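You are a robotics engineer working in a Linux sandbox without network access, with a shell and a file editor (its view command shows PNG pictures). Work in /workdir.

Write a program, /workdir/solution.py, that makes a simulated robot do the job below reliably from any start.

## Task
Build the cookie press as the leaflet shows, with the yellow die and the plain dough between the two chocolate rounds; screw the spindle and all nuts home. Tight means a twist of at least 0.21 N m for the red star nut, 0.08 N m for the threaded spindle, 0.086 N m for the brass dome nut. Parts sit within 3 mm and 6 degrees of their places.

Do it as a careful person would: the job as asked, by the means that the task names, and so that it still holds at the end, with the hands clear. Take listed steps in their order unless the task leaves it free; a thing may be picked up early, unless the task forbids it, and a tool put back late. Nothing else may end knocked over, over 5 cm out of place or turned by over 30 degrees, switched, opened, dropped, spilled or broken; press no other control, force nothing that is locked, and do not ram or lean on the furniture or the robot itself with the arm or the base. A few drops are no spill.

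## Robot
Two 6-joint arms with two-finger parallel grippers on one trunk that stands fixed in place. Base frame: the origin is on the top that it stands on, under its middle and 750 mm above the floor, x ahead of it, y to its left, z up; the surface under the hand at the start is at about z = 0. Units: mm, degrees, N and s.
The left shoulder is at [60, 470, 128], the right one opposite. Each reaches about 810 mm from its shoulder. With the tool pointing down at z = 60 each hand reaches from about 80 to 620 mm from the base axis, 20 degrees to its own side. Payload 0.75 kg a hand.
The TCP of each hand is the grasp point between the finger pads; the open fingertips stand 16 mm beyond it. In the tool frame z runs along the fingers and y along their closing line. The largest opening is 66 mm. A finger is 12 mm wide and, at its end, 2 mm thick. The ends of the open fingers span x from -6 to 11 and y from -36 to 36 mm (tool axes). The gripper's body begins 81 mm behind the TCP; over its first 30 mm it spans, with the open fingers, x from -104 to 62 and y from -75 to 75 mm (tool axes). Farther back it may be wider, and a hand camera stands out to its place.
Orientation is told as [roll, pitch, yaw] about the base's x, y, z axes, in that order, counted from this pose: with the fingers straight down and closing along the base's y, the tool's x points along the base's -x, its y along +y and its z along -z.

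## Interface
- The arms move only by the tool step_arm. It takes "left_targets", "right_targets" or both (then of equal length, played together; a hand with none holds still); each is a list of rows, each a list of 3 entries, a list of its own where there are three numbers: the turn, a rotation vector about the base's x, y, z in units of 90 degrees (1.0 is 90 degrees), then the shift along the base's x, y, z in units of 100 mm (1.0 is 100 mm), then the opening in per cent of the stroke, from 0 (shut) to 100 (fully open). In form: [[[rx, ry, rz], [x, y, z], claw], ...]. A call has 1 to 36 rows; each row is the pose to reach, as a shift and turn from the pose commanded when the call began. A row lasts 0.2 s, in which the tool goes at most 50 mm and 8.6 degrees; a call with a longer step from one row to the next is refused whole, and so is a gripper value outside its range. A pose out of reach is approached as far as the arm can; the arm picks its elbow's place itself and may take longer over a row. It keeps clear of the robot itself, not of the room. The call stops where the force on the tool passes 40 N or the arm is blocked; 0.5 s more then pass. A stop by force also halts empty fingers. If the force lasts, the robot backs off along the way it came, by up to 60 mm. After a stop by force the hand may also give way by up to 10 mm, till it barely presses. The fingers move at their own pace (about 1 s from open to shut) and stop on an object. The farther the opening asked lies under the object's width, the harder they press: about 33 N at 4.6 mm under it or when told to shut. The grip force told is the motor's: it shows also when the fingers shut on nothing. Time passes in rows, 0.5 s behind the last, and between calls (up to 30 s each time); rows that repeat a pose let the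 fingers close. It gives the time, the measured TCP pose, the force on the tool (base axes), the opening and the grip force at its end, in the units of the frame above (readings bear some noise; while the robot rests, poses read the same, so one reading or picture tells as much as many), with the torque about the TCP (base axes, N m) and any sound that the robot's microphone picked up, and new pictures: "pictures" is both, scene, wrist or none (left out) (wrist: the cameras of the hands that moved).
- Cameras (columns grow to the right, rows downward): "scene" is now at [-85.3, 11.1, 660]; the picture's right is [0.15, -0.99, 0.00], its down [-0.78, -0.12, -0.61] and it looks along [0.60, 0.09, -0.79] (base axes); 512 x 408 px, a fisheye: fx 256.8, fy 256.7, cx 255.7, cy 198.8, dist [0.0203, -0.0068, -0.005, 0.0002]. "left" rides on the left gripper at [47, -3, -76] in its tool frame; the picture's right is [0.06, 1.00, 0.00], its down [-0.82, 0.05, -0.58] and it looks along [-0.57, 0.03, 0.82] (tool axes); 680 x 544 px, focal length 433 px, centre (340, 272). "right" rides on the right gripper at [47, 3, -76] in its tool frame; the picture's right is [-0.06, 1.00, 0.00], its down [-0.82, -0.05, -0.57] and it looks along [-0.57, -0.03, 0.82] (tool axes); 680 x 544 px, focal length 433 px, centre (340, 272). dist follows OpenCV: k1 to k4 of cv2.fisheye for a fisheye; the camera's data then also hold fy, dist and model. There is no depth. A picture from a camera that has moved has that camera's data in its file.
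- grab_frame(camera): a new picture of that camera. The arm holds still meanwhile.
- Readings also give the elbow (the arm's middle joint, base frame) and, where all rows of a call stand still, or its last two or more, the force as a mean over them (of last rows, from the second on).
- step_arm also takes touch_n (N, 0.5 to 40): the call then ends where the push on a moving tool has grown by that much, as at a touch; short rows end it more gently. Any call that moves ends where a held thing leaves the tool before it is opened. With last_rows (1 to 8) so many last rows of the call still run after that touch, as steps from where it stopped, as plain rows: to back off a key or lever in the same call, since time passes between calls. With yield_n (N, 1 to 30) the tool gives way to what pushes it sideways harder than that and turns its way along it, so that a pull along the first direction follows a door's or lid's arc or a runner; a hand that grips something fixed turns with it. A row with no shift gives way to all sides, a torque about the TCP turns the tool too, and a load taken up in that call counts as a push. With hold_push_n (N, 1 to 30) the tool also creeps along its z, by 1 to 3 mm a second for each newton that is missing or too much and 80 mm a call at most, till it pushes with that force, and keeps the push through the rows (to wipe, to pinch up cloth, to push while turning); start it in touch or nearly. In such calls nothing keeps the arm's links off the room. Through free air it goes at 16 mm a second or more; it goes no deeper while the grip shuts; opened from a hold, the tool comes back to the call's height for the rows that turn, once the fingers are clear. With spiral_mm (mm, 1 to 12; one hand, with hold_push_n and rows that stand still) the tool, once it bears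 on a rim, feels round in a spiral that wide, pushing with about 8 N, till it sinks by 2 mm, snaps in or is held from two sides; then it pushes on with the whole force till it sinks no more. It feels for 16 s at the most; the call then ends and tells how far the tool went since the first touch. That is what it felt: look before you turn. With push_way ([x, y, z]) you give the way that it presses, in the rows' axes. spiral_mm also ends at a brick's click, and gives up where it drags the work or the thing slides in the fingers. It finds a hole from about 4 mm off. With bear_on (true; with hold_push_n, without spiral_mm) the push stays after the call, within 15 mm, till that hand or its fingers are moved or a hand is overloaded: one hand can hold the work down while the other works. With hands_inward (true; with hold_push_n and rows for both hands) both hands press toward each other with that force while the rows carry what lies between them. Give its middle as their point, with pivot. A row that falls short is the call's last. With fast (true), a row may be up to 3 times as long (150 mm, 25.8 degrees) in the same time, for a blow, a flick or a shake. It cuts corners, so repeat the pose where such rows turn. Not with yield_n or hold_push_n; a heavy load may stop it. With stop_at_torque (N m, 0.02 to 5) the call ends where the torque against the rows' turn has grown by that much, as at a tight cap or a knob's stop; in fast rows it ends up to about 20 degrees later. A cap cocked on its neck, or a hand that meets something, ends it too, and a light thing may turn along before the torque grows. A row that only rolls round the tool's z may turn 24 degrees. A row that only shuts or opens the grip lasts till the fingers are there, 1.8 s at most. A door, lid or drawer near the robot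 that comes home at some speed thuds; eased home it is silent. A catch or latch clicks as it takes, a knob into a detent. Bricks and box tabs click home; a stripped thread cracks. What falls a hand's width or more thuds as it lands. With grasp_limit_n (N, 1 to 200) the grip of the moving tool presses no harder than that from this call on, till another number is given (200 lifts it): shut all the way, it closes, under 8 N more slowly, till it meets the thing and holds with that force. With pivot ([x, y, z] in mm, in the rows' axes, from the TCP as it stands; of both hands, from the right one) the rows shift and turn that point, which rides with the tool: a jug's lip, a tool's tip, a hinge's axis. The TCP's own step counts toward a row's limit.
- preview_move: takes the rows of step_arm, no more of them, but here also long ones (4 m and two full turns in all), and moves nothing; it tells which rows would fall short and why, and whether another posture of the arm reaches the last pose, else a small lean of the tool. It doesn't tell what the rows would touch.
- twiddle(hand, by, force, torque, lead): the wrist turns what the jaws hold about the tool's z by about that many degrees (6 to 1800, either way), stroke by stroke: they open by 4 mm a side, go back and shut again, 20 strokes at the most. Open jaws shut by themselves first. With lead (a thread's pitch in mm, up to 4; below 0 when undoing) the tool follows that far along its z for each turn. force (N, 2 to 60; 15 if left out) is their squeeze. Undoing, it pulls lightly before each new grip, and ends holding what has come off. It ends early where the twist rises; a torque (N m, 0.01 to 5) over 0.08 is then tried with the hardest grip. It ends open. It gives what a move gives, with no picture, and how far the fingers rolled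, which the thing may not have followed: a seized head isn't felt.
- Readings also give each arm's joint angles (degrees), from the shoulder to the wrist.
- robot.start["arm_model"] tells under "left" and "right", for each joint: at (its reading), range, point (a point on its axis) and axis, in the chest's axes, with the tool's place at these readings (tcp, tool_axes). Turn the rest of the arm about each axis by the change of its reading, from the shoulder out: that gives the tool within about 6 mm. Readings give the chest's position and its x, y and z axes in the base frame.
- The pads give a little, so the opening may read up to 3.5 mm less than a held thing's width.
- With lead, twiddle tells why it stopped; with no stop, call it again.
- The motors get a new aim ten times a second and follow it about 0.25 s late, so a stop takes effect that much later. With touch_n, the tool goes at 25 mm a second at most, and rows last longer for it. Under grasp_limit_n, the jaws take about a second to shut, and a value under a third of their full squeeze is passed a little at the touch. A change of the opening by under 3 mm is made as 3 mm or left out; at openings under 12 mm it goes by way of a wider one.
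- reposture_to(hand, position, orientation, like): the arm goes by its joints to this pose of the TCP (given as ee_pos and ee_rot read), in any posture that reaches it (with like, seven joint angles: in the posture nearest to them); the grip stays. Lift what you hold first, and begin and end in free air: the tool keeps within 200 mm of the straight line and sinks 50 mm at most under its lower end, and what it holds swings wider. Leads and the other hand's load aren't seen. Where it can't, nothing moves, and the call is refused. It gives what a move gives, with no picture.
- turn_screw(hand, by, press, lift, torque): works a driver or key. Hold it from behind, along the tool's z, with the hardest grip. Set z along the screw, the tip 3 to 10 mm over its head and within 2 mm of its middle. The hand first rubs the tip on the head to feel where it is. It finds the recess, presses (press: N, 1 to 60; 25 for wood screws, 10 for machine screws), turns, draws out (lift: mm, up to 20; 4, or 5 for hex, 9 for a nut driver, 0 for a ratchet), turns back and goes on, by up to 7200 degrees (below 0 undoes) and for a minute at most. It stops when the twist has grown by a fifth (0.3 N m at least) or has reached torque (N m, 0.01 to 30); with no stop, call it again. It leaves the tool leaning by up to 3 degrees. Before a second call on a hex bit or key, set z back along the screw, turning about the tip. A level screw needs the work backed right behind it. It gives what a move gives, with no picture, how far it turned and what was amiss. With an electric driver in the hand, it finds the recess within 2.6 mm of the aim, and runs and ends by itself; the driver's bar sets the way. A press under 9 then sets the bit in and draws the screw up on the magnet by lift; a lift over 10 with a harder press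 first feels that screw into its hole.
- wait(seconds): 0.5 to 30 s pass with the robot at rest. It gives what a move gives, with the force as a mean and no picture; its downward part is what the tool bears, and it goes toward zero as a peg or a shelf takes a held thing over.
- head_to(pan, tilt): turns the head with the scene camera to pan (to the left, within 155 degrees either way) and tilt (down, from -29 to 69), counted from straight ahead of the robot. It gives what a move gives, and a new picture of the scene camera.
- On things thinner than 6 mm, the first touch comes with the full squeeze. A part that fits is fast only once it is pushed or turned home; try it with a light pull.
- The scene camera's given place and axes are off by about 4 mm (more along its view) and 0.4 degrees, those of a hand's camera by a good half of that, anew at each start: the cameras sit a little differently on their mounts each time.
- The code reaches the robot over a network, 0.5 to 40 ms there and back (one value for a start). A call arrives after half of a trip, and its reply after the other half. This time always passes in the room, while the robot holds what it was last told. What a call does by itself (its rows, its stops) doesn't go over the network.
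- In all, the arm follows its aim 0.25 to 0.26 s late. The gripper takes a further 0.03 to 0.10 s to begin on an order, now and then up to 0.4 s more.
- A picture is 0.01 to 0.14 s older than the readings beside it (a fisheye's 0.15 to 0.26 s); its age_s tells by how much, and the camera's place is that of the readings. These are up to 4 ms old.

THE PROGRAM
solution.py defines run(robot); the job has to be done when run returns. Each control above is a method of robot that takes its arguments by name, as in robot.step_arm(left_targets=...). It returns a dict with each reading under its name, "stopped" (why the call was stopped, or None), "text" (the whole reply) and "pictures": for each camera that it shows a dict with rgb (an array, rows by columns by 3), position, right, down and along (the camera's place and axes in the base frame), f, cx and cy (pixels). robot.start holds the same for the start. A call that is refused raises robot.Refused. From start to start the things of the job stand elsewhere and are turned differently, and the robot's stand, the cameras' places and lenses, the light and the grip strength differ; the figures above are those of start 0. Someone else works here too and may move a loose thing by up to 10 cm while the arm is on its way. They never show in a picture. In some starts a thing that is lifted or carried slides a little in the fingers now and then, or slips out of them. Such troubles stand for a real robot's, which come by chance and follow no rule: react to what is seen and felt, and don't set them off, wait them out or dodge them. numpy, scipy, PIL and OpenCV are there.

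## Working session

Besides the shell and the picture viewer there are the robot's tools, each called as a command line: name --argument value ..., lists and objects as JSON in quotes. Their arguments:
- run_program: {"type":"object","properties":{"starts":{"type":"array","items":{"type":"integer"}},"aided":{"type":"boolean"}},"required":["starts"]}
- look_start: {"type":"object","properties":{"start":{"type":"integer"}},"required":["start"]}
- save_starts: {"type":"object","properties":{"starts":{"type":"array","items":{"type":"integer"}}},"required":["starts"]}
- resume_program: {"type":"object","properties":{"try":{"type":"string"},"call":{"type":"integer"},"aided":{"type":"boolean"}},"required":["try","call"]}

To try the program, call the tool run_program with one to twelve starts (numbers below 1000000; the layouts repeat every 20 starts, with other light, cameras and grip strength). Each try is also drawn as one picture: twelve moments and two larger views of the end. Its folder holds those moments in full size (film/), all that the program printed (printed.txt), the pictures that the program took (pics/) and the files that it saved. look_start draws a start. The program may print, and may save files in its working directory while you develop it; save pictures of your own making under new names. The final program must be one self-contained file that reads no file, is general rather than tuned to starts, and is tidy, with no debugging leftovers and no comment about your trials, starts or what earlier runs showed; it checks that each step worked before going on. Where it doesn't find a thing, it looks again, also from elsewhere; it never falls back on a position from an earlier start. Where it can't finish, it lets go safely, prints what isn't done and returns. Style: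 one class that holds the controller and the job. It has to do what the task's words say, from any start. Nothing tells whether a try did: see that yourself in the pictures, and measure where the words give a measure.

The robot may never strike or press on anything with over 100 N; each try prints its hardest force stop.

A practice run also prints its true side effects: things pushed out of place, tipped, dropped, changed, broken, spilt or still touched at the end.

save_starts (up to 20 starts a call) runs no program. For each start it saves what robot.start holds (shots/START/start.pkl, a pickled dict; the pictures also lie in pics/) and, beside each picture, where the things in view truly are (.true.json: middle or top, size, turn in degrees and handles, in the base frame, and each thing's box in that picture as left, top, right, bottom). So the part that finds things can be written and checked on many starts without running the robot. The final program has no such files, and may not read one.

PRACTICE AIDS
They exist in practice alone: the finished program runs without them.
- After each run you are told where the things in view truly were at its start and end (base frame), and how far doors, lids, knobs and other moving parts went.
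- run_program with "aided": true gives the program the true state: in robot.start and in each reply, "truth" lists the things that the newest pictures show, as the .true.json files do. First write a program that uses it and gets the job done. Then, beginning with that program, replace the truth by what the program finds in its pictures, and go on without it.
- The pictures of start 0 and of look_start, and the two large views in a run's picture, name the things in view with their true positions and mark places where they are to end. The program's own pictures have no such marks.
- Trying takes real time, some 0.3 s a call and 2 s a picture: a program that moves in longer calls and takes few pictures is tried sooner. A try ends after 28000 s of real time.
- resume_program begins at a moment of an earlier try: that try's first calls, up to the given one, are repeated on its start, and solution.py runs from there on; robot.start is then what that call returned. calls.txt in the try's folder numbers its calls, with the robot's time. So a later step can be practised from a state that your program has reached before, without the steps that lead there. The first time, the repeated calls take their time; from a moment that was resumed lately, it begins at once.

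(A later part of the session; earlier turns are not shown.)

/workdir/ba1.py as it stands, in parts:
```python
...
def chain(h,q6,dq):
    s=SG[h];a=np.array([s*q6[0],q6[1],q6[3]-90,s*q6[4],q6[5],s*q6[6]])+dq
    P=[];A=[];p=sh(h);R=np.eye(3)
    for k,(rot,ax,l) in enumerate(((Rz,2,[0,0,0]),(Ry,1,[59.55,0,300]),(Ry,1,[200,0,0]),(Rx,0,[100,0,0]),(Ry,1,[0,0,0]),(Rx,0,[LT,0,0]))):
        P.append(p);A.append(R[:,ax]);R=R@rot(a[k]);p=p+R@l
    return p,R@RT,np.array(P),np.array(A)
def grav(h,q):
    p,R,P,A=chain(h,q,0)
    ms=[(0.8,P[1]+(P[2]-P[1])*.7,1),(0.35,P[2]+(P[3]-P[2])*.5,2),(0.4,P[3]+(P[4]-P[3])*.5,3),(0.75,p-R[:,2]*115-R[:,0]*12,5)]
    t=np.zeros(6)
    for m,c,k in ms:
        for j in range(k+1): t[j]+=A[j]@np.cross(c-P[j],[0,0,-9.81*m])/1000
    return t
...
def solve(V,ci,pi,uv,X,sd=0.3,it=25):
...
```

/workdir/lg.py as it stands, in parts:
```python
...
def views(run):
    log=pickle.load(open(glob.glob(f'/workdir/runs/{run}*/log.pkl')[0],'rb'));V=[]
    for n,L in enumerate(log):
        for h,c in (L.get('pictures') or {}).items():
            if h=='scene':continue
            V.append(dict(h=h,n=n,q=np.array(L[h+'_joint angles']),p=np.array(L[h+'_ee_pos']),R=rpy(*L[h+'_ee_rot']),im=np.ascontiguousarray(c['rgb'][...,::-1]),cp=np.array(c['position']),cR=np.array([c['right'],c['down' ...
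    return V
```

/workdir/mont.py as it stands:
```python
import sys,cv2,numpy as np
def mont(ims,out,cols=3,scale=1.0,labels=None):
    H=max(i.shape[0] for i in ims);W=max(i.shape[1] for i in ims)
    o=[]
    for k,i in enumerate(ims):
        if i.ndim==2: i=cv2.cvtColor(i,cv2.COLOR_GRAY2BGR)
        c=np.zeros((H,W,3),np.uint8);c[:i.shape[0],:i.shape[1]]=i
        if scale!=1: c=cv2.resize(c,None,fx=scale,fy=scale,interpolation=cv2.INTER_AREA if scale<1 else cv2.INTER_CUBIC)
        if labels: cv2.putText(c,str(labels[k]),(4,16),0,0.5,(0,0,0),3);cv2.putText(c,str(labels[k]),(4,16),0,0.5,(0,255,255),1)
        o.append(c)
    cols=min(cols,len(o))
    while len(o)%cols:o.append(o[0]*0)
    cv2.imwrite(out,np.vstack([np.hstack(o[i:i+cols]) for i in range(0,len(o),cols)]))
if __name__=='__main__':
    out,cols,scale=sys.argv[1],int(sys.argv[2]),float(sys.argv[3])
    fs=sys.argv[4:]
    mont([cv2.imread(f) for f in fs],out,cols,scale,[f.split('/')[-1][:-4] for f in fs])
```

View /workdir/v/a.png

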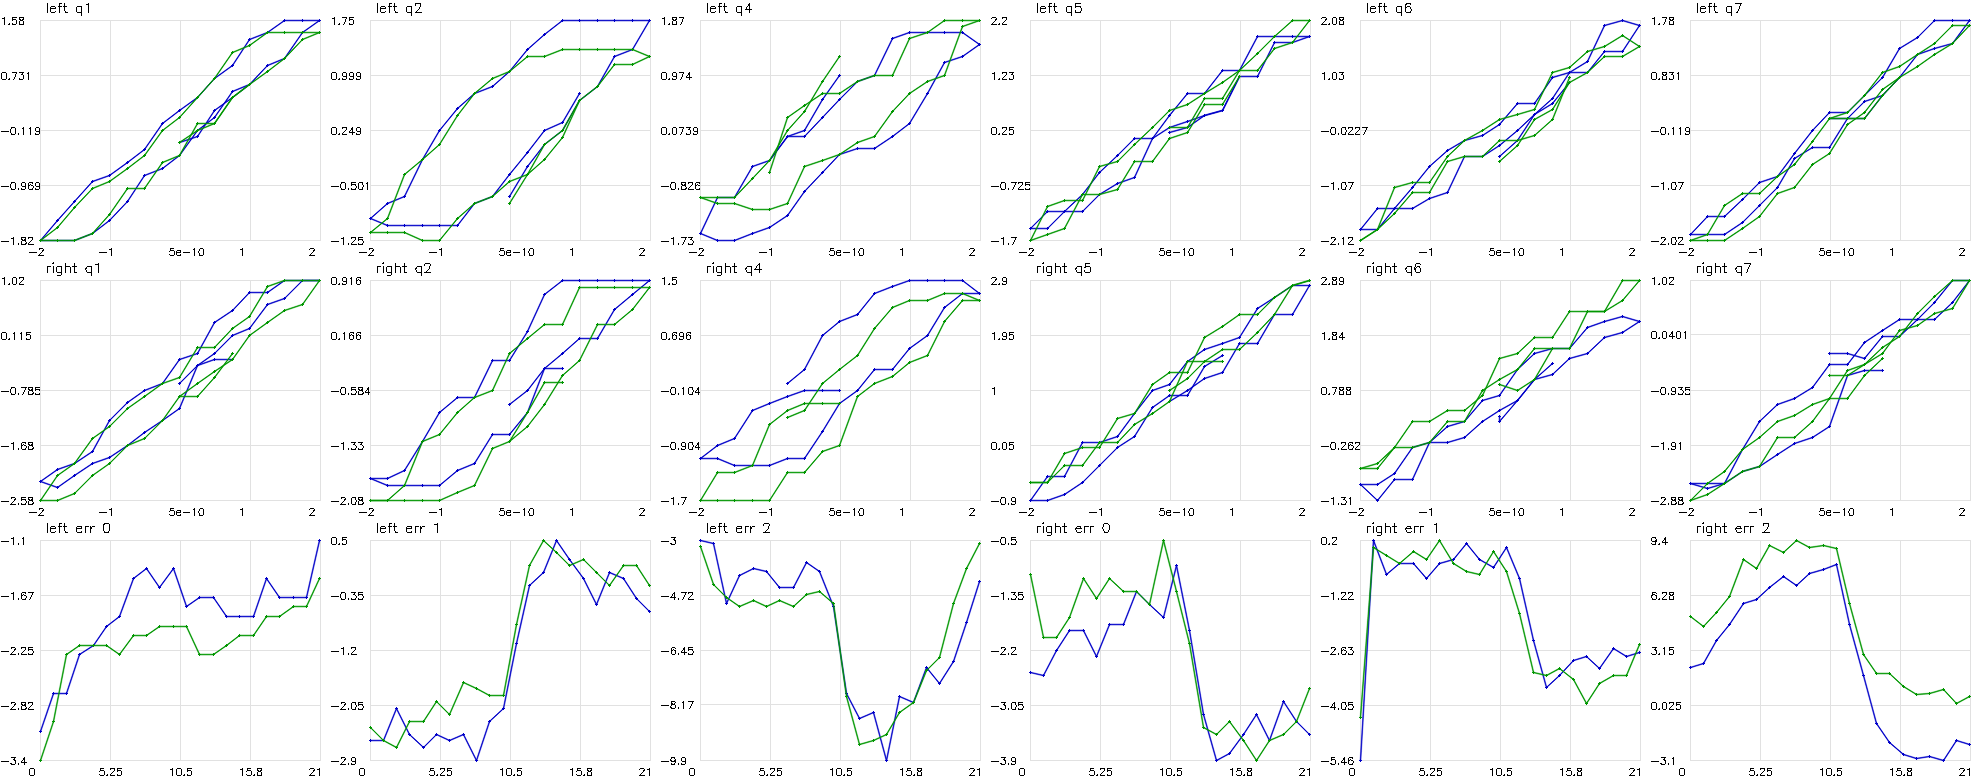

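```bash
cd /workdir
cat > /tmp/m.py <<'EOF'
import sys;sys.path.insert(0,'/workdir')
from ba1 import *
V=views('004')
A={'left':np.array([.59,.2,.05,-1.15,.94,.31,0,-.01,-.04,-.32,-.31,.24,-3.8,-.69,1.58,.05,-.16,.03]),'right':np.array([.53,.37,.19,-.95,-.16,-1.31,0,-.02,-.09,-.22,.21,.48,-.9,-.77,1.02,.28,-.02,-.02])}
log=pickle.load(open('/workdir/runs/004_start0/log.pkl','rb'))
def true(h,q): return chain(h,q,A[h][:6]+A[h][6:12]*grav(h,q))[:2]
ims=[]
for i,ax in((64,0),(68,0),(66,1)):
    v=V[i];p,R=true('right',v['q']);a=A['right']
    cp=p+R@(v['R'].T@(v['cp']-v['p'])+a[12:15]);cR=R@Rot.from_rotvec(a[15:18],degrees=True).as_matrix()@v['R'].T@v['cR']
    lp,lR=true('left',log[v['n']]['left_joint angles']);s=3.5
    u,w=np.meshgrid(np.arange(-115,80,1/s),np.arange(-240,30,1/s))
    Y=(lp+u[...,None]*lR[:,ax]+w[...,None]*lR[:,2]-cp)@cR
    m=(Y[...,:2]/Y[...,2:]*F+C).astype('f4');im=cv2.remap(v['im'],m,None,cv2.INTER_CUBIC);im=(255*(im/255)**.55).astype('u1')
    o=im.copy()
    for t in range(-100,80,20): cv2.line(o,(int((t+115)*s),0),(int((t+115)*s),2000),(0,255,255));cv2.putText(im,str(t),(int((t+115)*s),12),0,.4,(0,0,255))
    for t in range(-220,30,20): cv2.line(o,(0,int((t+240)*s)),(2000,int((t+240)*s)),(0,255,255));cv2.putText(im,str(t),(0,int((t+240)*s)),0,.4,(0,0,255))
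    ims.append(cv2.addWeighted(im,.7,o,.3,0));print(i,(cp-lp)@lR)
mont(ims,'/workdir/v/a.png')
ims=[]
for s in(2,13,16):
    c=pickle.load(open(f'/workdir/shots/{s}/start.pkl','rb'))['pictures']['scene']
    y,x=np.meshgrid(np.arange(800,-800,-2.5),np.arange(750,-250,-2.5))
    Y=(np.stack([x,y,0*x],-1)-c['position'])@np.array([c['right'],c['down'],c['along']]).T
    r=np.hypot(Y[...,0],Y[...,1]);t=np.arctan2(r,Y[...,2]);k=c['dist'];t=t*(1+k[0]*t**2+k[1]*t**4+k[2]*t**6+k[3]*t**8)
    im=cv2.remap(c['rgb'][...,::-1].copy(),(Y[...,:2]*(t/r)[...,None]*c['f']+[c['cx'],c['cy']]).astype('f4'),None,cv2.INTER_CUBIC);o=im.copy()
    for t in range(-700,800,100):cv2.line(o,(int((800-t)/2.5),0),(int((800-t)/2.5),999),(0,255,255 if t else 0))
    for t in range(-200,800,100):cv2.line(o,(0,int((750-t)/2.5)),(999,int((750-t)/2.5)),(0,255,255 if t else 0))
    ims.append(cv2.addWeighted(im,.7,o,.3,0))
mont(ims,'/workdir/v/b.png')
EOF
python3 /tmp/m.py
```

```text
64 [   5.27 -321.15 -108.68]
68 [  -6.12  320.48 -108.15]
66 [-320.87   -5.26 -103.04]
```

View /workdir/v/a.png

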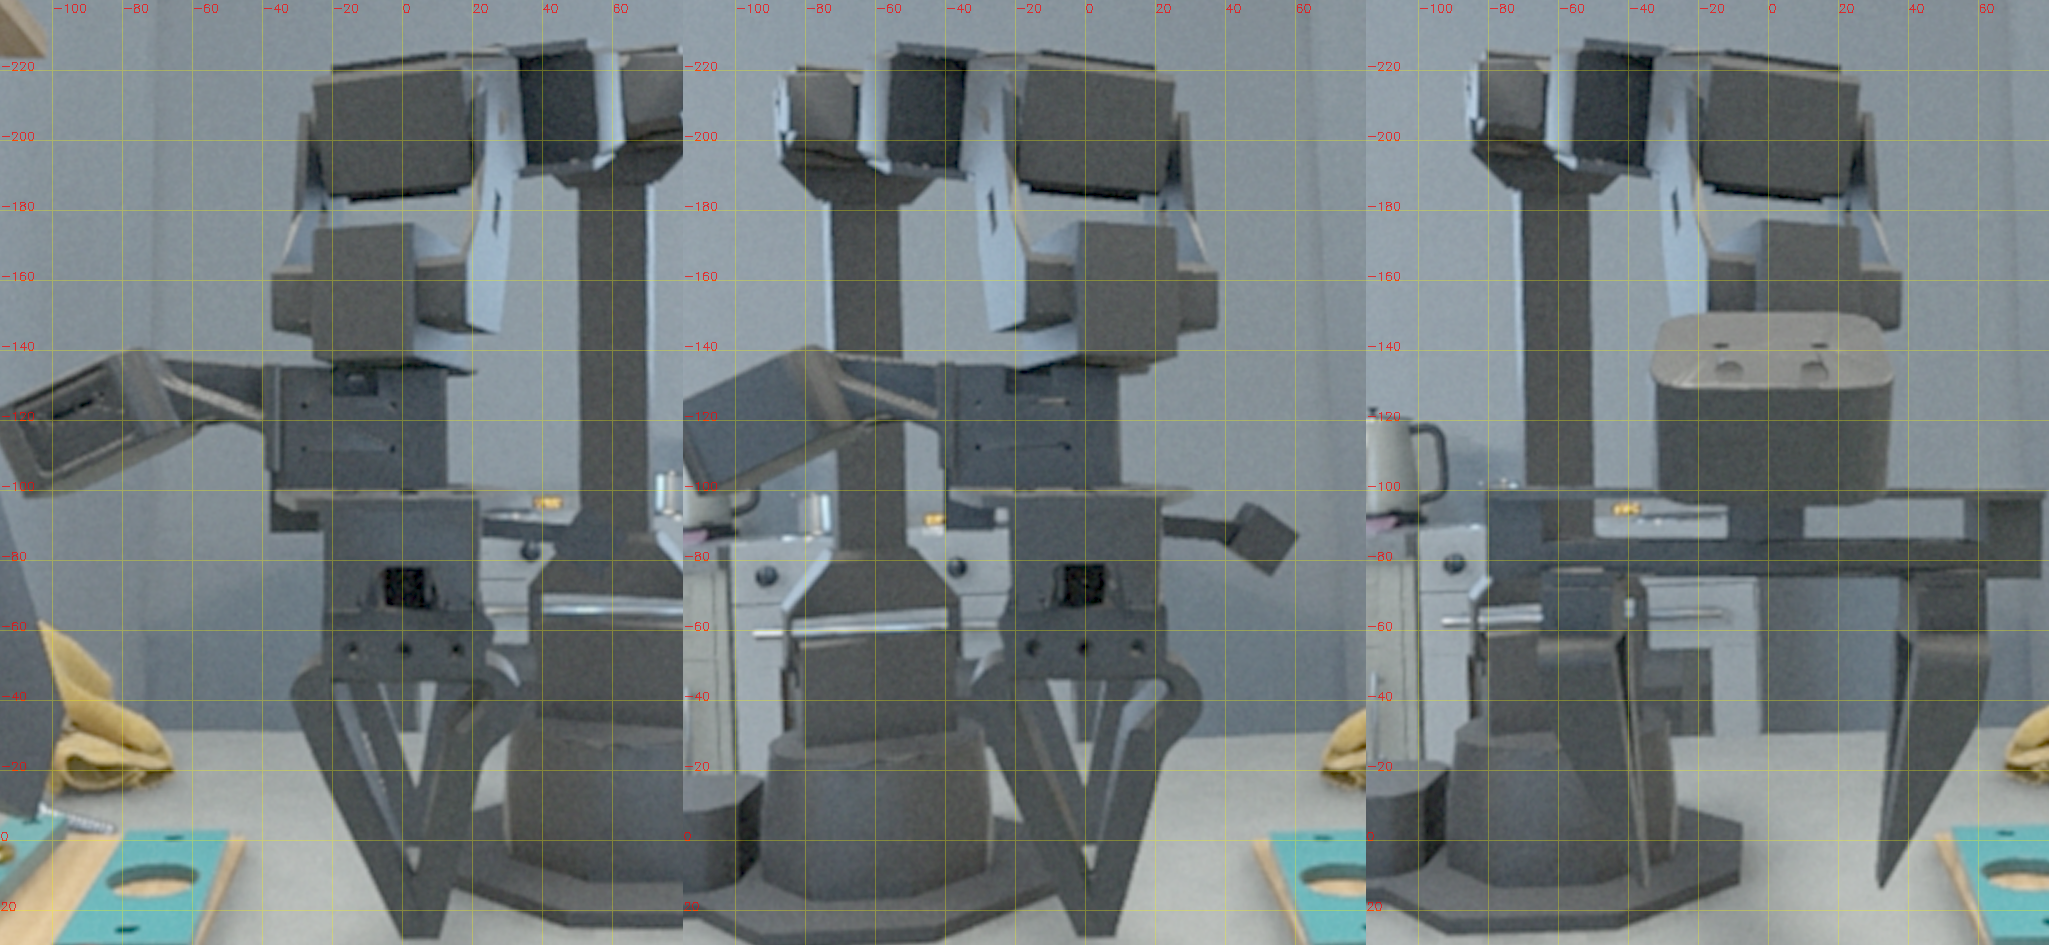

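View /workdir/v/b.png

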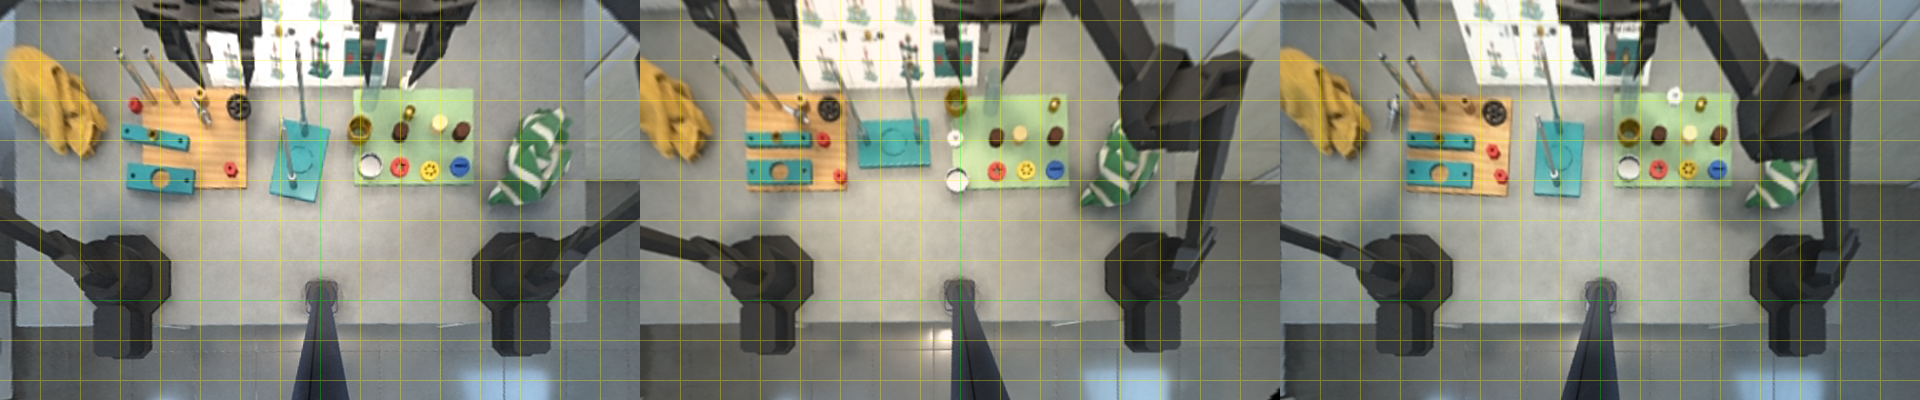

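```bash
cd /workdir
mkdir -p src; cat > src/10_geom.py <<'EOF'
"""Builds the cookie press.

The arms are first calibrated on the leaflet with their hand cameras.  The base
is slid to where both arms reach it.  Then each part is found by its outline,
gripped, measured in the fingers, lined up with its seat by sight, set in by
feel, and looked at again.  Lengths are in mm and angles in degrees; a pose is
a 4 x 4 matrix in the base frame unless its name says otherwise.
"""
from itertools import combinations, product
from types import SimpleNamespace as Record

import cv2
import numpy as np
from scipy import sparse
from scipy.sparse.csgraph import connected_components

# ---------------------------------------------------------------- geometry

X, Y, Z = np.eye(3)
DOWN = np.diag([-1.0, 1.0, -1.0])


def norm(v):
    return np.linalg.norm(v, axis=-1)


def unit(v):
    return v / np.maximum(norm(v), 1e-9)[..., None]


def turn(vector):
    """The rotation matrix of a rotation vector."""
    return cv2.Rodrigues(np.radians(np.asarray(vector, float)))[0]


def turn_of(matrix):
    """The rotation vector of a rotation matrix or pose."""
    return np.degrees(cv2.Rodrigues(np.ascontiguousarray(matrix[:3, :3]))[0].ravel())


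def swing(a, b):
    """The least rotation that takes direction a to direction b."""
    return turn(unit(np.cross(a, b)) * angle(a, b))


def angle(a, b):
    return np.degrees(np.arccos(np.clip(unit(a) @ unit(b), -1, 1)))


def heading(v):
    return np.degrees(np.arctan2(v[1], v[0]))


def wrap(degrees, period=360):
    return (degrees + period / 2) % period - period / 2


def pose(position=(0, 0, 0), rotation=np.eye(3)):
    result = np.eye(4)
    result[:3, :3], result[:3, 3] = rotation, position
    return result


def tool_pose(position, roll=0, pitch=0, yaw=0):
    return pose(position, turn(Z * yaw) @ turn(Y * pitch) @ turn(X * roll) @ DOWN)


def inverse(at):
    return pose(-at[:3, :3].T @ at[:3, 3], at[:3, :3].T)


def carry(at, points):
    return np.asarray(points) @ at[:3, :3].T + at[:3, 3]


def moved(at, shift=(0, 0, 0), rotation=np.eye(3)):
    """A pose shifted, and turned about its own origin, in the outer axes."""
    return pose(at[:3, 3] + shift, rotation @ at[:3, :3])


def offset(at, origin):
    """The shift and rotation vector that move origin to at."""
    return np.r_[at[:3, 3] - origin[:3, 3], turn_of(at[:3, :3] @ origin[:3, :3].T)]


def blend(a, b, share):
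    step = offset(b, a) * share
    return moved(a, step[:3], turn(step[3:]))


# -------------------------------------------------------------- kinematics

HANDS = ("left", "right")
SIDE = {"left": 1, "right": -1}
SHOULDER = {hand: np.array([60.0, 470.0 * SIDE[hand], 128.0]) for hand in HANDS}
JOINT_AXES = np.array([Z, Y, Y, X, Y, X])
LINKS = np.array([[0, 0, 0], [59.55, 0, 300], [200, 0, 0], [100, 0, 0], [0, 0, 0], [199.7, 0, 0]])
FLANGE = np.array([[0.0, 0, 1], [0, 1, 0], [-1, 0, 0]])
JOINT_LOW = np.array([-150, -60, -64, -168, 12, -168])
JOINT_HIGH = np.array([150, 66, 70, 168, 122, 168])
FRICTION_PLAY = np.array([0.22, 0.45, 0.45, 0.08, 0.1, 0.12])


def chain(hand, joints):
    """The tool's pose, and a point on and the direction of each joint's axis."""
    point, rotation, points, axes = SHOULDER[hand], np.eye(3), [], []
    for axis, link, joint in zip(JOINT_AXES, LINKS, joints):
        points.append(point)
        axes.append(rotation @ axis)
        rotation = rotation @ turn(axis * joint)
        point = point + rotation @ link
    return pose(point, rotation @ FLANGE), np.array(points), np.array(axes)


def joints_for(hand, tool):
    """Elbow-up joint angles for a tool pose; a stretched arm if it is too far."""
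    wrist = tool[:3, 3] - tool[:3, 2] * LINKS[5, 0] - SHOULDER[hand]
    upper, fore = norm(LINKS[1]), LINKS[2, 0] + LINKS[3, 0]
    crook = np.arctan2(LINKS[1, 0], LINKS[1, 2])
    bend = np.arccos(np.clip((wrist @ wrist - upper ** 2 - fore ** 2) / (2 * upper * fore), -1, 1))
    lean = (np.arctan2(norm(wrist[:2]), wrist[2]) - crook
            - np.arctan2(fore * np.sin(bend), upper + fore * np.cos(bend)))
    arm = [heading(wrist), np.degrees(lean), np.degrees(bend + crook) - 90]
    rest = (turn(Z * arm[0]) @ turn(Y * (arm[1] + arm[2]))).T @ tool[:3, :3] @ FLANGE.T
    return np.r_[arm, np.degrees([np.arctan2(rest[1, 0], -rest[2, 0]), np.arccos(np.clip(rest[0, 0], -1, 1)),
                                  np.arctan2(rest[0, 1], rest[0, 2])])]


def joint_room(joints):
    """How far the nearest joint is from the end of its usable range."""
    return min((joints - JOINT_LOW).min(), (JOINT_HIGH - joints).min())


def weight_torques(hand, joints):
    """Rough torques (N m) that the arm's own weight puts on its joints."""
    tool, points, axes = chain(hand, joints)
    masses = ((0.8, 0.3 * points[1] + 0.7 * points[2], 2), (0.35, points[2:4].mean(0), 3),
              (0.4, points[3:5].mean(0), 4), (0.75, carry(tool, [-12, 0, -115]), 6))
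    torques = np.zeros(6)
    for mass, middle, count in masses:
        lever = middle - points[:count]
        torques[:count] += 0.00981 * mass * (axes[:count, 1] * lever[:, 0] - axes[:count, 0] * lever[:, 1])
    return torques


EOF
cat > /tmp/opt.py <<'EOF'
exec(open('/workdir/src/10_geom.py').read())
np.set_printoptions(suppress=True,precision=2,linewidth=200)
rng=np.random.default_rng(1)
MOUNT=pose([47,-3,-76],turn([-28.1,-26.5,83.6]))
def pts(cy):
    s=rng.uniform(20,300,60);return np.c_[510+s*.6,cy+rng.uniform(-210,210,60),s*.8]
P=pts(0)
def jac(q):
    T,pt,ax=chain('left',q);c=T@MOUNT;g=weight_torques('left',q)
    Yc=carry(inverse(c),P);uv=Yc[:,:2]/Yc[:,2:]*433+[340,272]
    vis=(Yc[:,2]>100)&(Yc[:,2]<520)&(uv>0).all(1)&(uv<[680,544]).all(1)&((uv[:,1]<150+0.3*abs(uv[:,0]-340)-45)|(abs(uv[:,0]-340)<130+(uv[:,1]-200)*.33))
    vis&=unit(c[:3,3]-P)@[-.8,0,.6]>.6
    D=np.zeros((len(P),2,3));D[:,0,0]=D[:,1,1]=433/Yc[:,2];D[:,:,2]=-433*Yc[:,:2]/Yc[:,2:]**2;D=D@c[:3,:3].T*vis[:,None,None]
    Jq=np.stack([-np.einsum('nij,nj->ni',D,np.cross(ax[j],P-pt[j])) for j in range(6)],2)*np.pi/180
    JX=np.zeros((len(P),2,len(P),3));JX[np.arange(len(P)),:,np.arange(len(P))]=D
    J=np.concatenate([Jq,Jq*g,-D@T[:3,:3],JX.reshape(len(P),2,-1)],2).reshape(2*len(P),-1)/.3;Jd=Jq.reshape(-1,6)/.3
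    B=J.T@Jd;return J.T@J-B@np.linalg.solve(Jd.T@Jd+np.eye(6)/.05**2,B.T),vis.sum()
W=[]
for p,y in(([145,60,60],-45),([145,60,240],-45),([350,350,30],0),([450,200,30],-60),([450,500,30],40)):
    q=joints_for('left',tool_pose(p,0,0,y));T,pt,ax=chain('left',q);g=weight_torques('left',q)
    J=np.r_[np.cross(ax,T[:3,3]-pt).T*np.array([[.4],[.4],[1]]),ax.T[:2]*200]*np.pi/180;W.append(np.c_[J,J*g])
W=np.vstack(W)
C=[]
while len(C)<500:
    p=[rng.integers(14,46)*10,rng.integers(12,56)*10,rng.integers(18,40)*10];o=[rng.integers(-4,5)*10,rng.integers(-5,4)*10,rng.integers(-12,7)*10]
    if p[1]<400 and p[2]<260:continue
    T=tool_pose(p,*o);q=joints_for('left',T)
    if joint_room(q)<8 or q[4]<30:continue
    H,n=jac(q)
    if n>=14:C.append((p,o,H,n,q))
H=np.diag(np.r_[np.ones(6)/2.**2,1/np.array([.01,.1,.2,.5,.5,.5])**2,np.ones(3)/.4**2,np.ones(P.size)*1e-4])
def cost(H): return np.sqrt(np.diag(W@np.linalg.solve(H,np.eye(len(H))[:,:12])[:12]@W.T))
for k in range(10):
    c=min(C,key=lambda c:(cost(H+c[2])**2).sum());H=H+c[2];print(c[0],c[1],c[3],c[4].round(),cost(H).reshape(-1,5).mean(0))
EOF
time python3 /tmp/opt.py; python3 -c "
import pickle,numpy as np
V,X=pickle.load(open('/tmp/ba004.pkl','rb'));X=X[(X[:,0]>520)&(X[:,0]<760)&(X[:,2]>15)&(abs(X[:,1]-100)<240)]
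for k in range(5):
    A=np.c_[np.ones(len(X)),X[:,1:]];c=np.linalg.lstsq(A,X[:,0],rcond=None)[0];r=A@c-X[:,0];X=X[abs(r)<2.5*r.std()]
print(c,r.std(),X.min(0),X.max(0))"
```

```text
[np.int64(360), np.int64(160), np.int64(260)] [np.int64(0), np.int64(-10), np.int64(-40)] 50 [-46.   8. -15.   1.  88.  -6.] [3.33 3.17 9.82 5.08 5.16]
[np.int64(400), np.int64(300), np.int64(380)] [np.int64(-30), np.int64(20), np.int64(30)] 39 [ -9.   2. -25. -36. 104. -56.] [2.12 2.12 2.66 0.85 1.15]
[np.int64(300), np.int64(340), np.int64(340)] [np.int64(-20), np.int64(-50), np.int64(10)] 27 [-45. -44.  30.  28.  59. -50.] [1.76 1.73 1.45 0.63 0.75]
[np.int64(190), np.int64(190), np.int64(320)] [np.int64(30), np.int64(-50), np.int64(-30)] 26 [-97. -11.  11.  55. 101. -75.] [1.69 1.64 1.11 0.48 0.52]
[np.int64(280), np.int64(420), np.int64(180)] [np.int64(-40), np.int64(-10), np.int64(30)] 18 [ 20. -41.  53. -42.  67.   7.] [1.66 1.61 0.89 0.33 0.37]
[np.int64(430), np.int64(130), np.int64(310)] [np.int64(-30), np.int64(-10), np.int64(-30)] 42 [-31.  25. -45. -30.  98.  -6.] [1.63 1.59 0.76 0.29 0.33]
[np.int64(240), np.int64(410), np.int64(380)] [np.int64(-30), np.int64(-10), np.int64(40)] 18 [ -2. -43.  10. -16.  95. -44.] [1.61 1.58 0.72 0.27 0.3 ]
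[np.int64(150), np.int64(260), np.int64(280)] [np.int64(-40), np.int64(0), np.int64(60)] 24 [ -98.  -41.   33.   37.   82. -158.] [1.61 1.57 0.64 0.24 0.27]
[np.int64(150), np.int64(180), np.int64(270)] [np.int64(-40), np.int64(-10), np.int64(-10)] 17 [-62. -34.  32. -21.  56. -42.] [1.6  1.57 0.58 0.22 0.26]
[np.int64(400), np.int64(130), np.int64(370)] [np.int64(-20), np.int64(-10), np.int64(40)] 35 [-49.  21. -55.   9. 103. -83.] [1.6  1.57 0.54 0.21 0.24]
[5.23445456e+02 7.76183219e-03 5.79771982e-01] 0.4178303604596608 [ 531.65849001 -102.14664385   15.13657088] [675.25573143 296.95271058 259.59777499]
real	0m4.050s
user	0m5.789s
sys	0m0.345s
```

```bash
cd /workdir; cat > src/20_parts.py <<'EOF'
# ------------------------------------------------------------------- parts
# A part's origin is the middle of its underside, and its z is up as fitted.


def solid(outline, bottom, top, x=0.0, holes=(), rounding=(0.8, 0.8)):
    """An upright cylinder (a radius) or convex prism (corners); holes are (x, y, radius)."""
    return Record(outline=outline, bottom=bottom, top=top, centre=np.array([x, 0.0]),
                  holes=holes, rounding=rounding, round=np.isscalar(outline))


def oblong(length, width):
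    return np.array([[1, 1], [-1, 1], [-1, -1], [1, -1]]) * [length / 2, width / 2]


def circle(radius, count, phase=0.0):
    angles = np.radians(phase) + np.arange(count) * 2 * np.pi / count
    return radius * np.c_[np.cos(angles), np.sin(angles)]


def bore(radius):
    return [(0.0, 0.0, radius)]


def at_height(points, z):
    return np.c_[points, np.broadcast_to(z, len(points))]


def sides(corners):
    """The start, run and outward normal of each side of a polygon."""
    run = np.roll(corners, -1, 0) - corners
    return corners, run, unit(run[:, ::-1] * [1, -1])


def edge_table(solids, spacing):
    """Points along all edges: place, the two faces' normals and the edge's rounding."""
    rows = []

    def add(points, first, second, rounding):
        rows.append(np.c_[points, first + 0 * points, second + 0 * points, np.full(len(points), rounding)])

    for s in solids:
        rims = []
        for x, y, radius, outward in ([(*s.centre, s.outline, 1)] if s.round else []) + [(*h, -1) for h in s.holes]:
            ring = circle(1, max(12, int(2 * np.pi * radius / spacing)))
            rims.append((ring * radius + [x, y], ring * outward))
        if not s.round:
            corners, runs, normals = sides(s.outline)
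            heights = np.arange(s.bottom + s.rounding[0] + spacing / 2, s.top - s.rounding[1], spacing)
            for corner, run, normal, before in zip(corners, runs, normals, np.roll(normals, 1, 0)):
                shares = np.linspace(0, 1, int(norm(run) / spacing) + 2)[1:-1, None]
                rims.append((corner + shares * run, normal + 0 * shares))
                add(np.r_[corner, 0] + np.outer(heights, Z), np.r_[normal, 0], np.r_[before, 0], s.rounding[1])
        for points, normals in rims:
            add(at_height(points, s.bottom), at_height(normals, 0), -Z, s.rounding[0])
            add(at_height(points, s.top), at_height(normals, 0), Z, s.rounding[1])
    return np.vstack(rows)


def flank_table(solids, spacing):
    """Points along the axes of all cylinders, with their radii."""
    return np.array([[*s.centre, z, s.outline] for s in solids if s.round
                     for z in np.arange(s.bottom + s.rounding[0] + spacing / 2, s.top - s.rounding[1], spacing)]
                    ).reshape(-1, 4)


def shape(solids, spacing=3.0, **traits):
    edges, flanks = edge_table(solids, spacing), flank_table(solids, spacing)
    skin = [edges[:, :3]] + [at_height(circle(r, max(6, int(r))) + [x, y], z) for x, y, z, r in flanks[::2]]
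    skin = np.vstack(skin)
    return Record(solids=solids, edges=edges, flanks=flanks, skin=skin, height=skin[:, 2].max(),
                  radius=norm(skin[:, :2]).max(), **traits)


EOF
cat > src/30_vision.py <<'EOF'
# ------------------------------------------------------------------ vision

FINGER = np.array([[-4, 0, 16], [8, 0, 16], [-4, 2, 16], [8, 2, 16],
                   *product((-29, 30), (4, 26), (-44, -56))], float)


def finger_corners(opening, sign):
    return (FINGER + Y * opening / 2) * [1, sign, 1]


def project(view, points):
    local = (points - view.camera[:3, 3]) @ view.camera[:3, :3]
    return local[..., :2] / np.maximum(local[..., 2:], 1.0) * view.focal + view.centre


def rays(view, pixels):
    return at_height((pixels - view.centre) / view.focal, 1) @ view.camera[:3, :3].T


def sample(image, pixels):
    """Bilinear values at a two-dimensional array of pixels; zero outside."""
    return cv2.remap(image, pixels.astype(np.float32), None, cv2.INTER_LINEAR)


def hidden(solids, eye, points):
    """Which points are behind the solids, as seen from eye (all in the solids' frame)."""
    ray = eye - points
    length = norm(ray)
    ray = ray / length[:, None] + 1e-9
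    flat = (ray[:, :2] ** 2).sum(1)

    def through(centre, radius):
        start = points[:, :2] - centre
        middle = -(start * ray[:, :2]).sum(1) / flat
        half = np.sqrt(np.maximum(middle ** 2 - ((start ** 2).sum(1) - radius ** 2) / flat, 0))
        return middle - half, middle + half

    result = np.zeros(len(points), bool)
    for s in solids:
        if s.round:
            enter, leave = through(s.centre, s.outline)
        else:
            corners, _, normals = sides(s.outline)
            rate = ray[:, :2] @ normals.T
            cross = ((corners * normals).sum(1) - points[:, :2] @ normals.T) / rate
            enter, leave = np.where(rate < 0, cross, -1e9).max(1), np.where(rate > 0, cross, 1e9).min(1)
        low, high = (s.bottom - points[:, 2]) / ray[:, 2], (s.top - points[:, 2]) / ray[:, 2]
        enter = np.maximum(np.maximum(enter, np.minimum(low, high)), 1.0 + max(s.rounding))
        leave = np.minimum(np.minimum(leave, np.maximum(low, high)), length)
        inside = leave > enter
        for x, y, radius in s.holes:
            first, last = through([x, y], radius + 0.3)
            inside &= (first > enter) | (last < leave)
        result |= inside
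    return result


def contour(form, eye):
    """Points, tangents and outward directions of the edges that face eye, and which are outline."""
    place, first, second, rounding = np.split(form.edges, [3, 6, 9], 1)
    sight = eye - place
    facing = ((first * sight).sum(1) > 0).astype(int) + ((second * sight).sum(1) > 0)
    place, first, second, rounding, sight, outline = (
        a[facing > 0] for a in (place, first, second, rounding, sight, facing == 1))
    tangent, between = unit(np.cross(first, second)), first + second
    outward = unit(np.cross(tangent, sight))
    outward *= np.sign((outward * between).sum(1))[:, None]
    core = place - rounding * between / (1 + (first * second).sum(1))[:, None]
    points = core + rounding * np.where(outline[:, None], outward, unit(between))
    parts = [(points, tangent, outward, outline)]
    flanks = form.flanks[norm(eye[:2] - form.flanks[:, :2]) > form.flanks[:, 3] + 1]
    sight = eye[:2] - flanks[:, :2]
    for sign in (1, -1):
        bearing = np.arctan2(sight[:, 1], sight[:, 0]) + sign * np.arccos(flanks[:, 3] / norm(sight))
        outward = at_height(np.c_[np.cos(bearing), np.sin(bearing)], 0)
        parts.append((flanks[:, :3] + flanks[:, 3:] * outward, Z + 0 * outward, outward, np.ones(len(flanks), bool)))
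    return [np.concatenate(column) for column in zip(*parts)]


def in_sight(view, points, others):
    """Which points lie in the picture, clear of the fingers and of other things."""
    seen = sample(view.free, project(view, points)[None])[0] > 0
    eye = view.camera[:3, 3]
    middle = points.mean(0)
    spread = norm(points - middle).max()
    for form, at in others:
        gap = norm(np.cross(carry(at, Z * form.height / 2) - eye, unit(middle - eye)))
        if form.colour != "clear" and gap < spread + np.hypot(form.radius, form.height / 2):
            back = inverse(at)
            seen &= ~hidden(form.solids, carry(back, eye), carry(back, points))
    return seen


def visible_edges(view, form, at, others=()):
    eye = carry(inverse(at), view.camera[:3, 3])
    points, tangent, outward, outline = contour(form, eye)
    if form.colour != "clear":
        bare = ~hidden(form.solids, eye, points)
        points, tangent, outward, outline = points[bare], tangent[bare], outward[bare], outline[bare]
    seen = in_sight(view, carry(at, points), others)
    pixels, ahead, aside = (project(view, carry(at, p[seen])) for p in (points, points + tangent, points + outward))
    normal = unit(ahead - pixels)[:, ::-1] * [1, -1]
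    normal *= np.where(((aside - pixels) * normal).sum(1) < 0, -1, 1)[:, None]
    return Record(points=carry(at, points[seen]), pixels=pixels, normal=normal, outline=outline[seen],
                  weight=norm(ahead - pixels) / np.maximum(norm(aside - pixels), 1e-6), share=seen.mean())


def edge_profiles(view, edges, reach, clear):
    """Edge strength (0 to 1) across each edge point, at half-pixel steps within reach."""
    steps = np.arange(-reach - 3, reach + 3.1, 0.5)
    across = edges.pixels[:, None] + edges.normal[:, None] * steps[:, None]
    along = edges.normal[:, None, ::-1] * [1, -1]
    values = np.mean([sample(view.lab, across + along * k) for k in ((-4, -2, 0, 2, 4) if clear else (-1.5, 0, 1.5))], 0)
    sharp = values[:, 8:-4] - values[:, 4:-8] - 0.2 * (values[:, 12:] - values[:, :-12])
    strength = norm(sharp)
    return steps[6:-6], strength / (strength + (2.0 if clear else 5.0))


def fit(views, form, at, prior, slack, others=(), reaches=(7, 4, 3, 2, 2)):
    """The pose near `at` whose edges lie on those in the pictures.

    slack tells how far the pose may stray from prior: a standard deviation for
    each part of offset(), or their covariance.
    """
    stiffness = np.linalg.inv(slack if np.ndim(slack) == 2 else np.diag(np.square(slack)))
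    for reach in reaches:
        matrix, pull = stiffness.copy(), -stiffness @ offset(at, prior)
        for view in views:
            edges = visible_edges(view, form, at, others)
            if len(edges.points) < 6:
                continue
            steps, strength = edge_profiles(view, edges, reach + 1, form.colour == "clear")
            before, here, after = strength[:, :-2], strength[:, 1:-1], strength[:, 2:]
            merit = here ** 2 * ((here >= before) & (here >= after)) * np.exp(-(steps[1:-1] / reach) ** 2)
            pick = np.arange(len(merit)), merit.argmax(1)
            curve = np.minimum((before + after - 2 * here)[pick], -1e-6)
            miss = steps[1:-1][pick[1]] + 0.25 * (before - after)[pick] / curve
            local = carry(inverse(view.camera), edges.points)
            rate = np.c_[edges.normal, -(edges.normal * local[:, :2]).sum(1) / local[:, 2]]
            rate = rate * view.focal / local[:, 2:] @ view.camera[:3, :3].T
            rate = np.c_[rate, np.radians(np.cross(edges.points - at[:3, 3], rate))]
            weight = merit[pick] * edges.weight * np.where(edges.outline, 1.0, 0.4) / (0.8 * reach) ** 2
            matrix += rate.T @ (rate * weight[:, None])
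            pull += rate.T @ (miss * weight)
        step = np.linalg.solve(matrix, pull)
        at = moved(at, step[:3], turn(step[3:]))
    return at


EOF
cat > /tmp/dims.py <<'EOF'
import sys;sys.path.insert(0,'/workdir')
import pickle
from mont import mont
for f in('10_geom','20_parts','30_vision'): exec(open(f'/workdir/src/{f}.py').read())
np.set_printoptions(suppress=True,precision=2,linewidth=200)
V0,_=pickle.load(open('/tmp/ba004.pkl','rb'))
V=[]
for v in V0:
    w=Record(camera=pose(v['tcp'],v['tcR']),focal=433.4+v['intr'][0],centre=np.array([339.5,271.5])+v['intr'][1:3],im=v['im'],hand=v['h'])
    w.lab=cv2.cvtColor(v['im'].astype('f4')/255,cv2.COLOR_BGR2Lab);w.free=np.ones((544,680),'u1')
    for s in(1,-1): cv2.fillConvexPoly(w.free,cv2.convexHull(project(w,carry(pose(v['tp'],v['tR']),finger_corners(66,s))).astype('i4')),0)
    w.free=cv2.erode(w.free,np.ones((21,21)),borderValue=0);V.append(w)
M={
'base':(lambda h,rd,ri,ro,rh,px,rc,hc,rp,hp,rt:[solid(oblong(180,115),0,h,rounding=(rd,rd)),solid(ro,h,h+rh,holes=bore(ri),rounding=(0,.8))]+[s for x in(px,-px) for s in(solid(rc,h,hc,x,rounding=(0,.6)),solid(rp,hc,hp,x,rounding=(0,.6)),solid(rt,hp,202,x,rounding=(0,.8)))],dict(h=14,rd=3,ri=30.5,ro=33.5,rh=3,px=62,rc=9,hc=54,rp=6,hp=174,rt=4.6),(383,96,0,-152)),
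'cradle':(lambda r,px,rh:[solid(oblong(158,58),0,10,holes=[(0,0,r),(px,0,rh),(-px,0,rh)],rounding=(.2,.2))],dict(r=25.5,px=62,rh=6.5),(307,380,10,87)),
'bridge':(lambda h,px,rh,rb,ri:[solid(oblong(158,32),0,h,holes=[(px,0,rh),(-px,0,rh)],rounding=(.2,.2)),solid(rb,h,20,holes=bore(ri),rounding=(0,.8))],dict(h=14,px=62,rh=5.8,rb=12.5,ri=7),(393,392,10,-90)),
'cup':(lambda rs,hs,ri,hl,rl:[solid(rs,0,hl,holes=bore(rl)),solid(28,hs,30,holes=bore(ri))],dict(rs=24.5,hs=8,ri=23.7,hl=12,rl=18),(389,-71,10,0)),
'dish':(lambda ri,hb:[solid(29,0,16,holes=bore(ri)),solid(ri,0,hb,rounding=(0,0))],dict(ri=26,hb=3),(311,-70,10,0)),
'die':(lambda a,r:[solid(22.5,0,9,holes=[(x,y,r) for x,y in circle(a,6)])],dict(a=11,r=3.8),(310,-214,10,-90)),
'piston':(lambda h,r:[solid(19,0,h),solid(r,h,26,rounding=(0,.8))],dict(h=10,r=7),(441,-218,10,0)),
'choc':(lambda c:[solid(18,0,22,rounding=(c,c))],dict(c=1.5),(376,-156,10,0)),
'barrel':(lambda r:[solid(22.5,0,80,holes=bore(r),rounding=(.3,.3))],dict(r=20),(466,-147,10,0)),
'dome':(lambda r,h,c:[solid(r,0,h,rounding=(.8,c))],dict(r=12,h=22,c=8),(488,-269,10,0)),
'spacer':(lambda r:[solid(9,0,110,holes=bore(r),rounding=(.5,.5))],dict(r=6.5),(480,450,10,0)),
'wheel':(lambda ri,rh,r:[solid(29,0,12,holes=bore(ri)),solid(rh,0,12,holes=bore(r))],dict(ri=24,rh=10,r=4.5),(470,267,10,0)),
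'holder':(lambda r,h,ri:[solid(r,0,h,holes=bore(ri),rounding=(0,.8))],dict(r=13,h=26,ri=7),(478,332,10,0)),
'nut':(lambda R,r:[solid(circle(R,6),0,17,holes=bore(r),rounding=(.3,.3))],dict(R=15.5,r=4.8),(404,257,10,-146)),
}
def draw(v,form,at,S=330):
    e=visible_edges(v,form,at);c=(e.pixels.min(0)+e.pixels.max(0))/2;k=S/(np.ptp(e.pixels,axis=0).max()+16)
    im=cv2.warpAffine(v.im,np.c_[-k*np.eye(2),S/2+k*c],(S,S),flags=cv2.INTER_CUBIC)
    for p,o in zip(S/2-(e.pixels-c)*k,e.outline): cv2.circle(im,(p*16).astype(int),12,(255,0,255) if o else (0,0,255),-1,cv2.LINE_AA,4)
    return im
if __name__=='__main__':
  ims=[];lab=[]
  for n,(f,d,p) in M.items():
    form=shape(f(**d),colour='clear' if n=='barrel' else '');at=pose(p[:3],turn(Z*p[3]))
    c=sorted([(norm(v.camera[:3,3]-p[:3]),i) for i,v in enumerate(V) if visible_edges(v,form,at).share>(.6 if n=='base' else .9)])
    for _,i in c[:2]:
        a=fit([V[i]],form,at,at,[3,3,1,.2,.2,1],reaches=(12,8,5,3,2,2));print(n,i,offset(a,at))
        ims.append(draw(V[i],form,a));lab.append(f'{n} {i}')
  mont(ims,'/workdir/v/a.png',6,1,lab)
EOF
python3 /tmp/dims.py
```

```text
base 52 [-1.86  1.55 -0.3   0.1   0.07 -0.28]
base 22 [-3.29  1.95 -0.41  0.18  0.07  0.73]
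cradle 14 [-3.42  0.63  0.56 -0.04 -0.04  0.45]
cradle 32 [-2.3  -0.04  0.62 -0.01 -0.01  0.48]
bridge 18 [-2.65  0.41  0.39  0.03 -0.1   0.3 ]
bridge 11 [-2.61  0.51  0.41  0.02 -0.09  0.26]
cup 51 [-0.26  2.43 -1.57  0.05 -0.06 -0.  ]
cup 37 [-1.09  2.11 -0.86  0.03 -0.05 -0.  ]
dish 52 [-0.56  1.04 -0.53  0.1  -0.05  0.  ]
dish 27 [-1.7   0.29  0.09 -0.05 -0.05 -0.  ]
die 47 [-0.02  0.63 -1.3   0.    0.08 -0.  ]
die 46 [ 0.44  1.18 -1.72  0.01  0.04 -0.19]
piston 48 [ 0.53 -0.35  0.17  0.   -0.03 -0.  ]
piston 46 [ 0.31  1.76 -0.32 -0.   -0.01 -0.  ]
choc 47 [ 0.73  2.09 -1.39 -0.01  0.02 -0.  ]
choc 46 [ 0.33  2.01 -1.49  0.   -0.   -0.  ]
barrel 47 [ 1.1   1.54 -0.72  0.08  0.01 -0.  ]
barrel 41 [-0.53  1.2  -0.27  0.04  0.03 -0.  ]
dome 49 [ 0.4  -1.05  0.01  0.    0.   -0.  ]
dome 50 [-0.15 -0.79 -0.02  0.   -0.   -0.  ]
spacer 18 [-2.32  1.61 -0.23  0.01  0.03 -0.  ]
spacer 16 [-2.83  1.5  -0.21  0.02  0.02  0.  ]
wheel 21 [-0.14  0.51  0.14 -0.01 -0.04  0.  ]
wheel 20 [-0.3   1.04 -1.03  0.01  0.07 -0.  ]
holder 21 [-1.08 -1.06 -0.48  0.   -0.01 -0.  ]
holder 16 [-1.68 -0.72  0.04  0.01  0.01  0.  ]
nut 21 [-2.25  0.47  0.64 -0.02 -0.   -0.29]
nut 20 [-1.01  0.43  0.12 -0.01 -0.   -0.1 ]
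```

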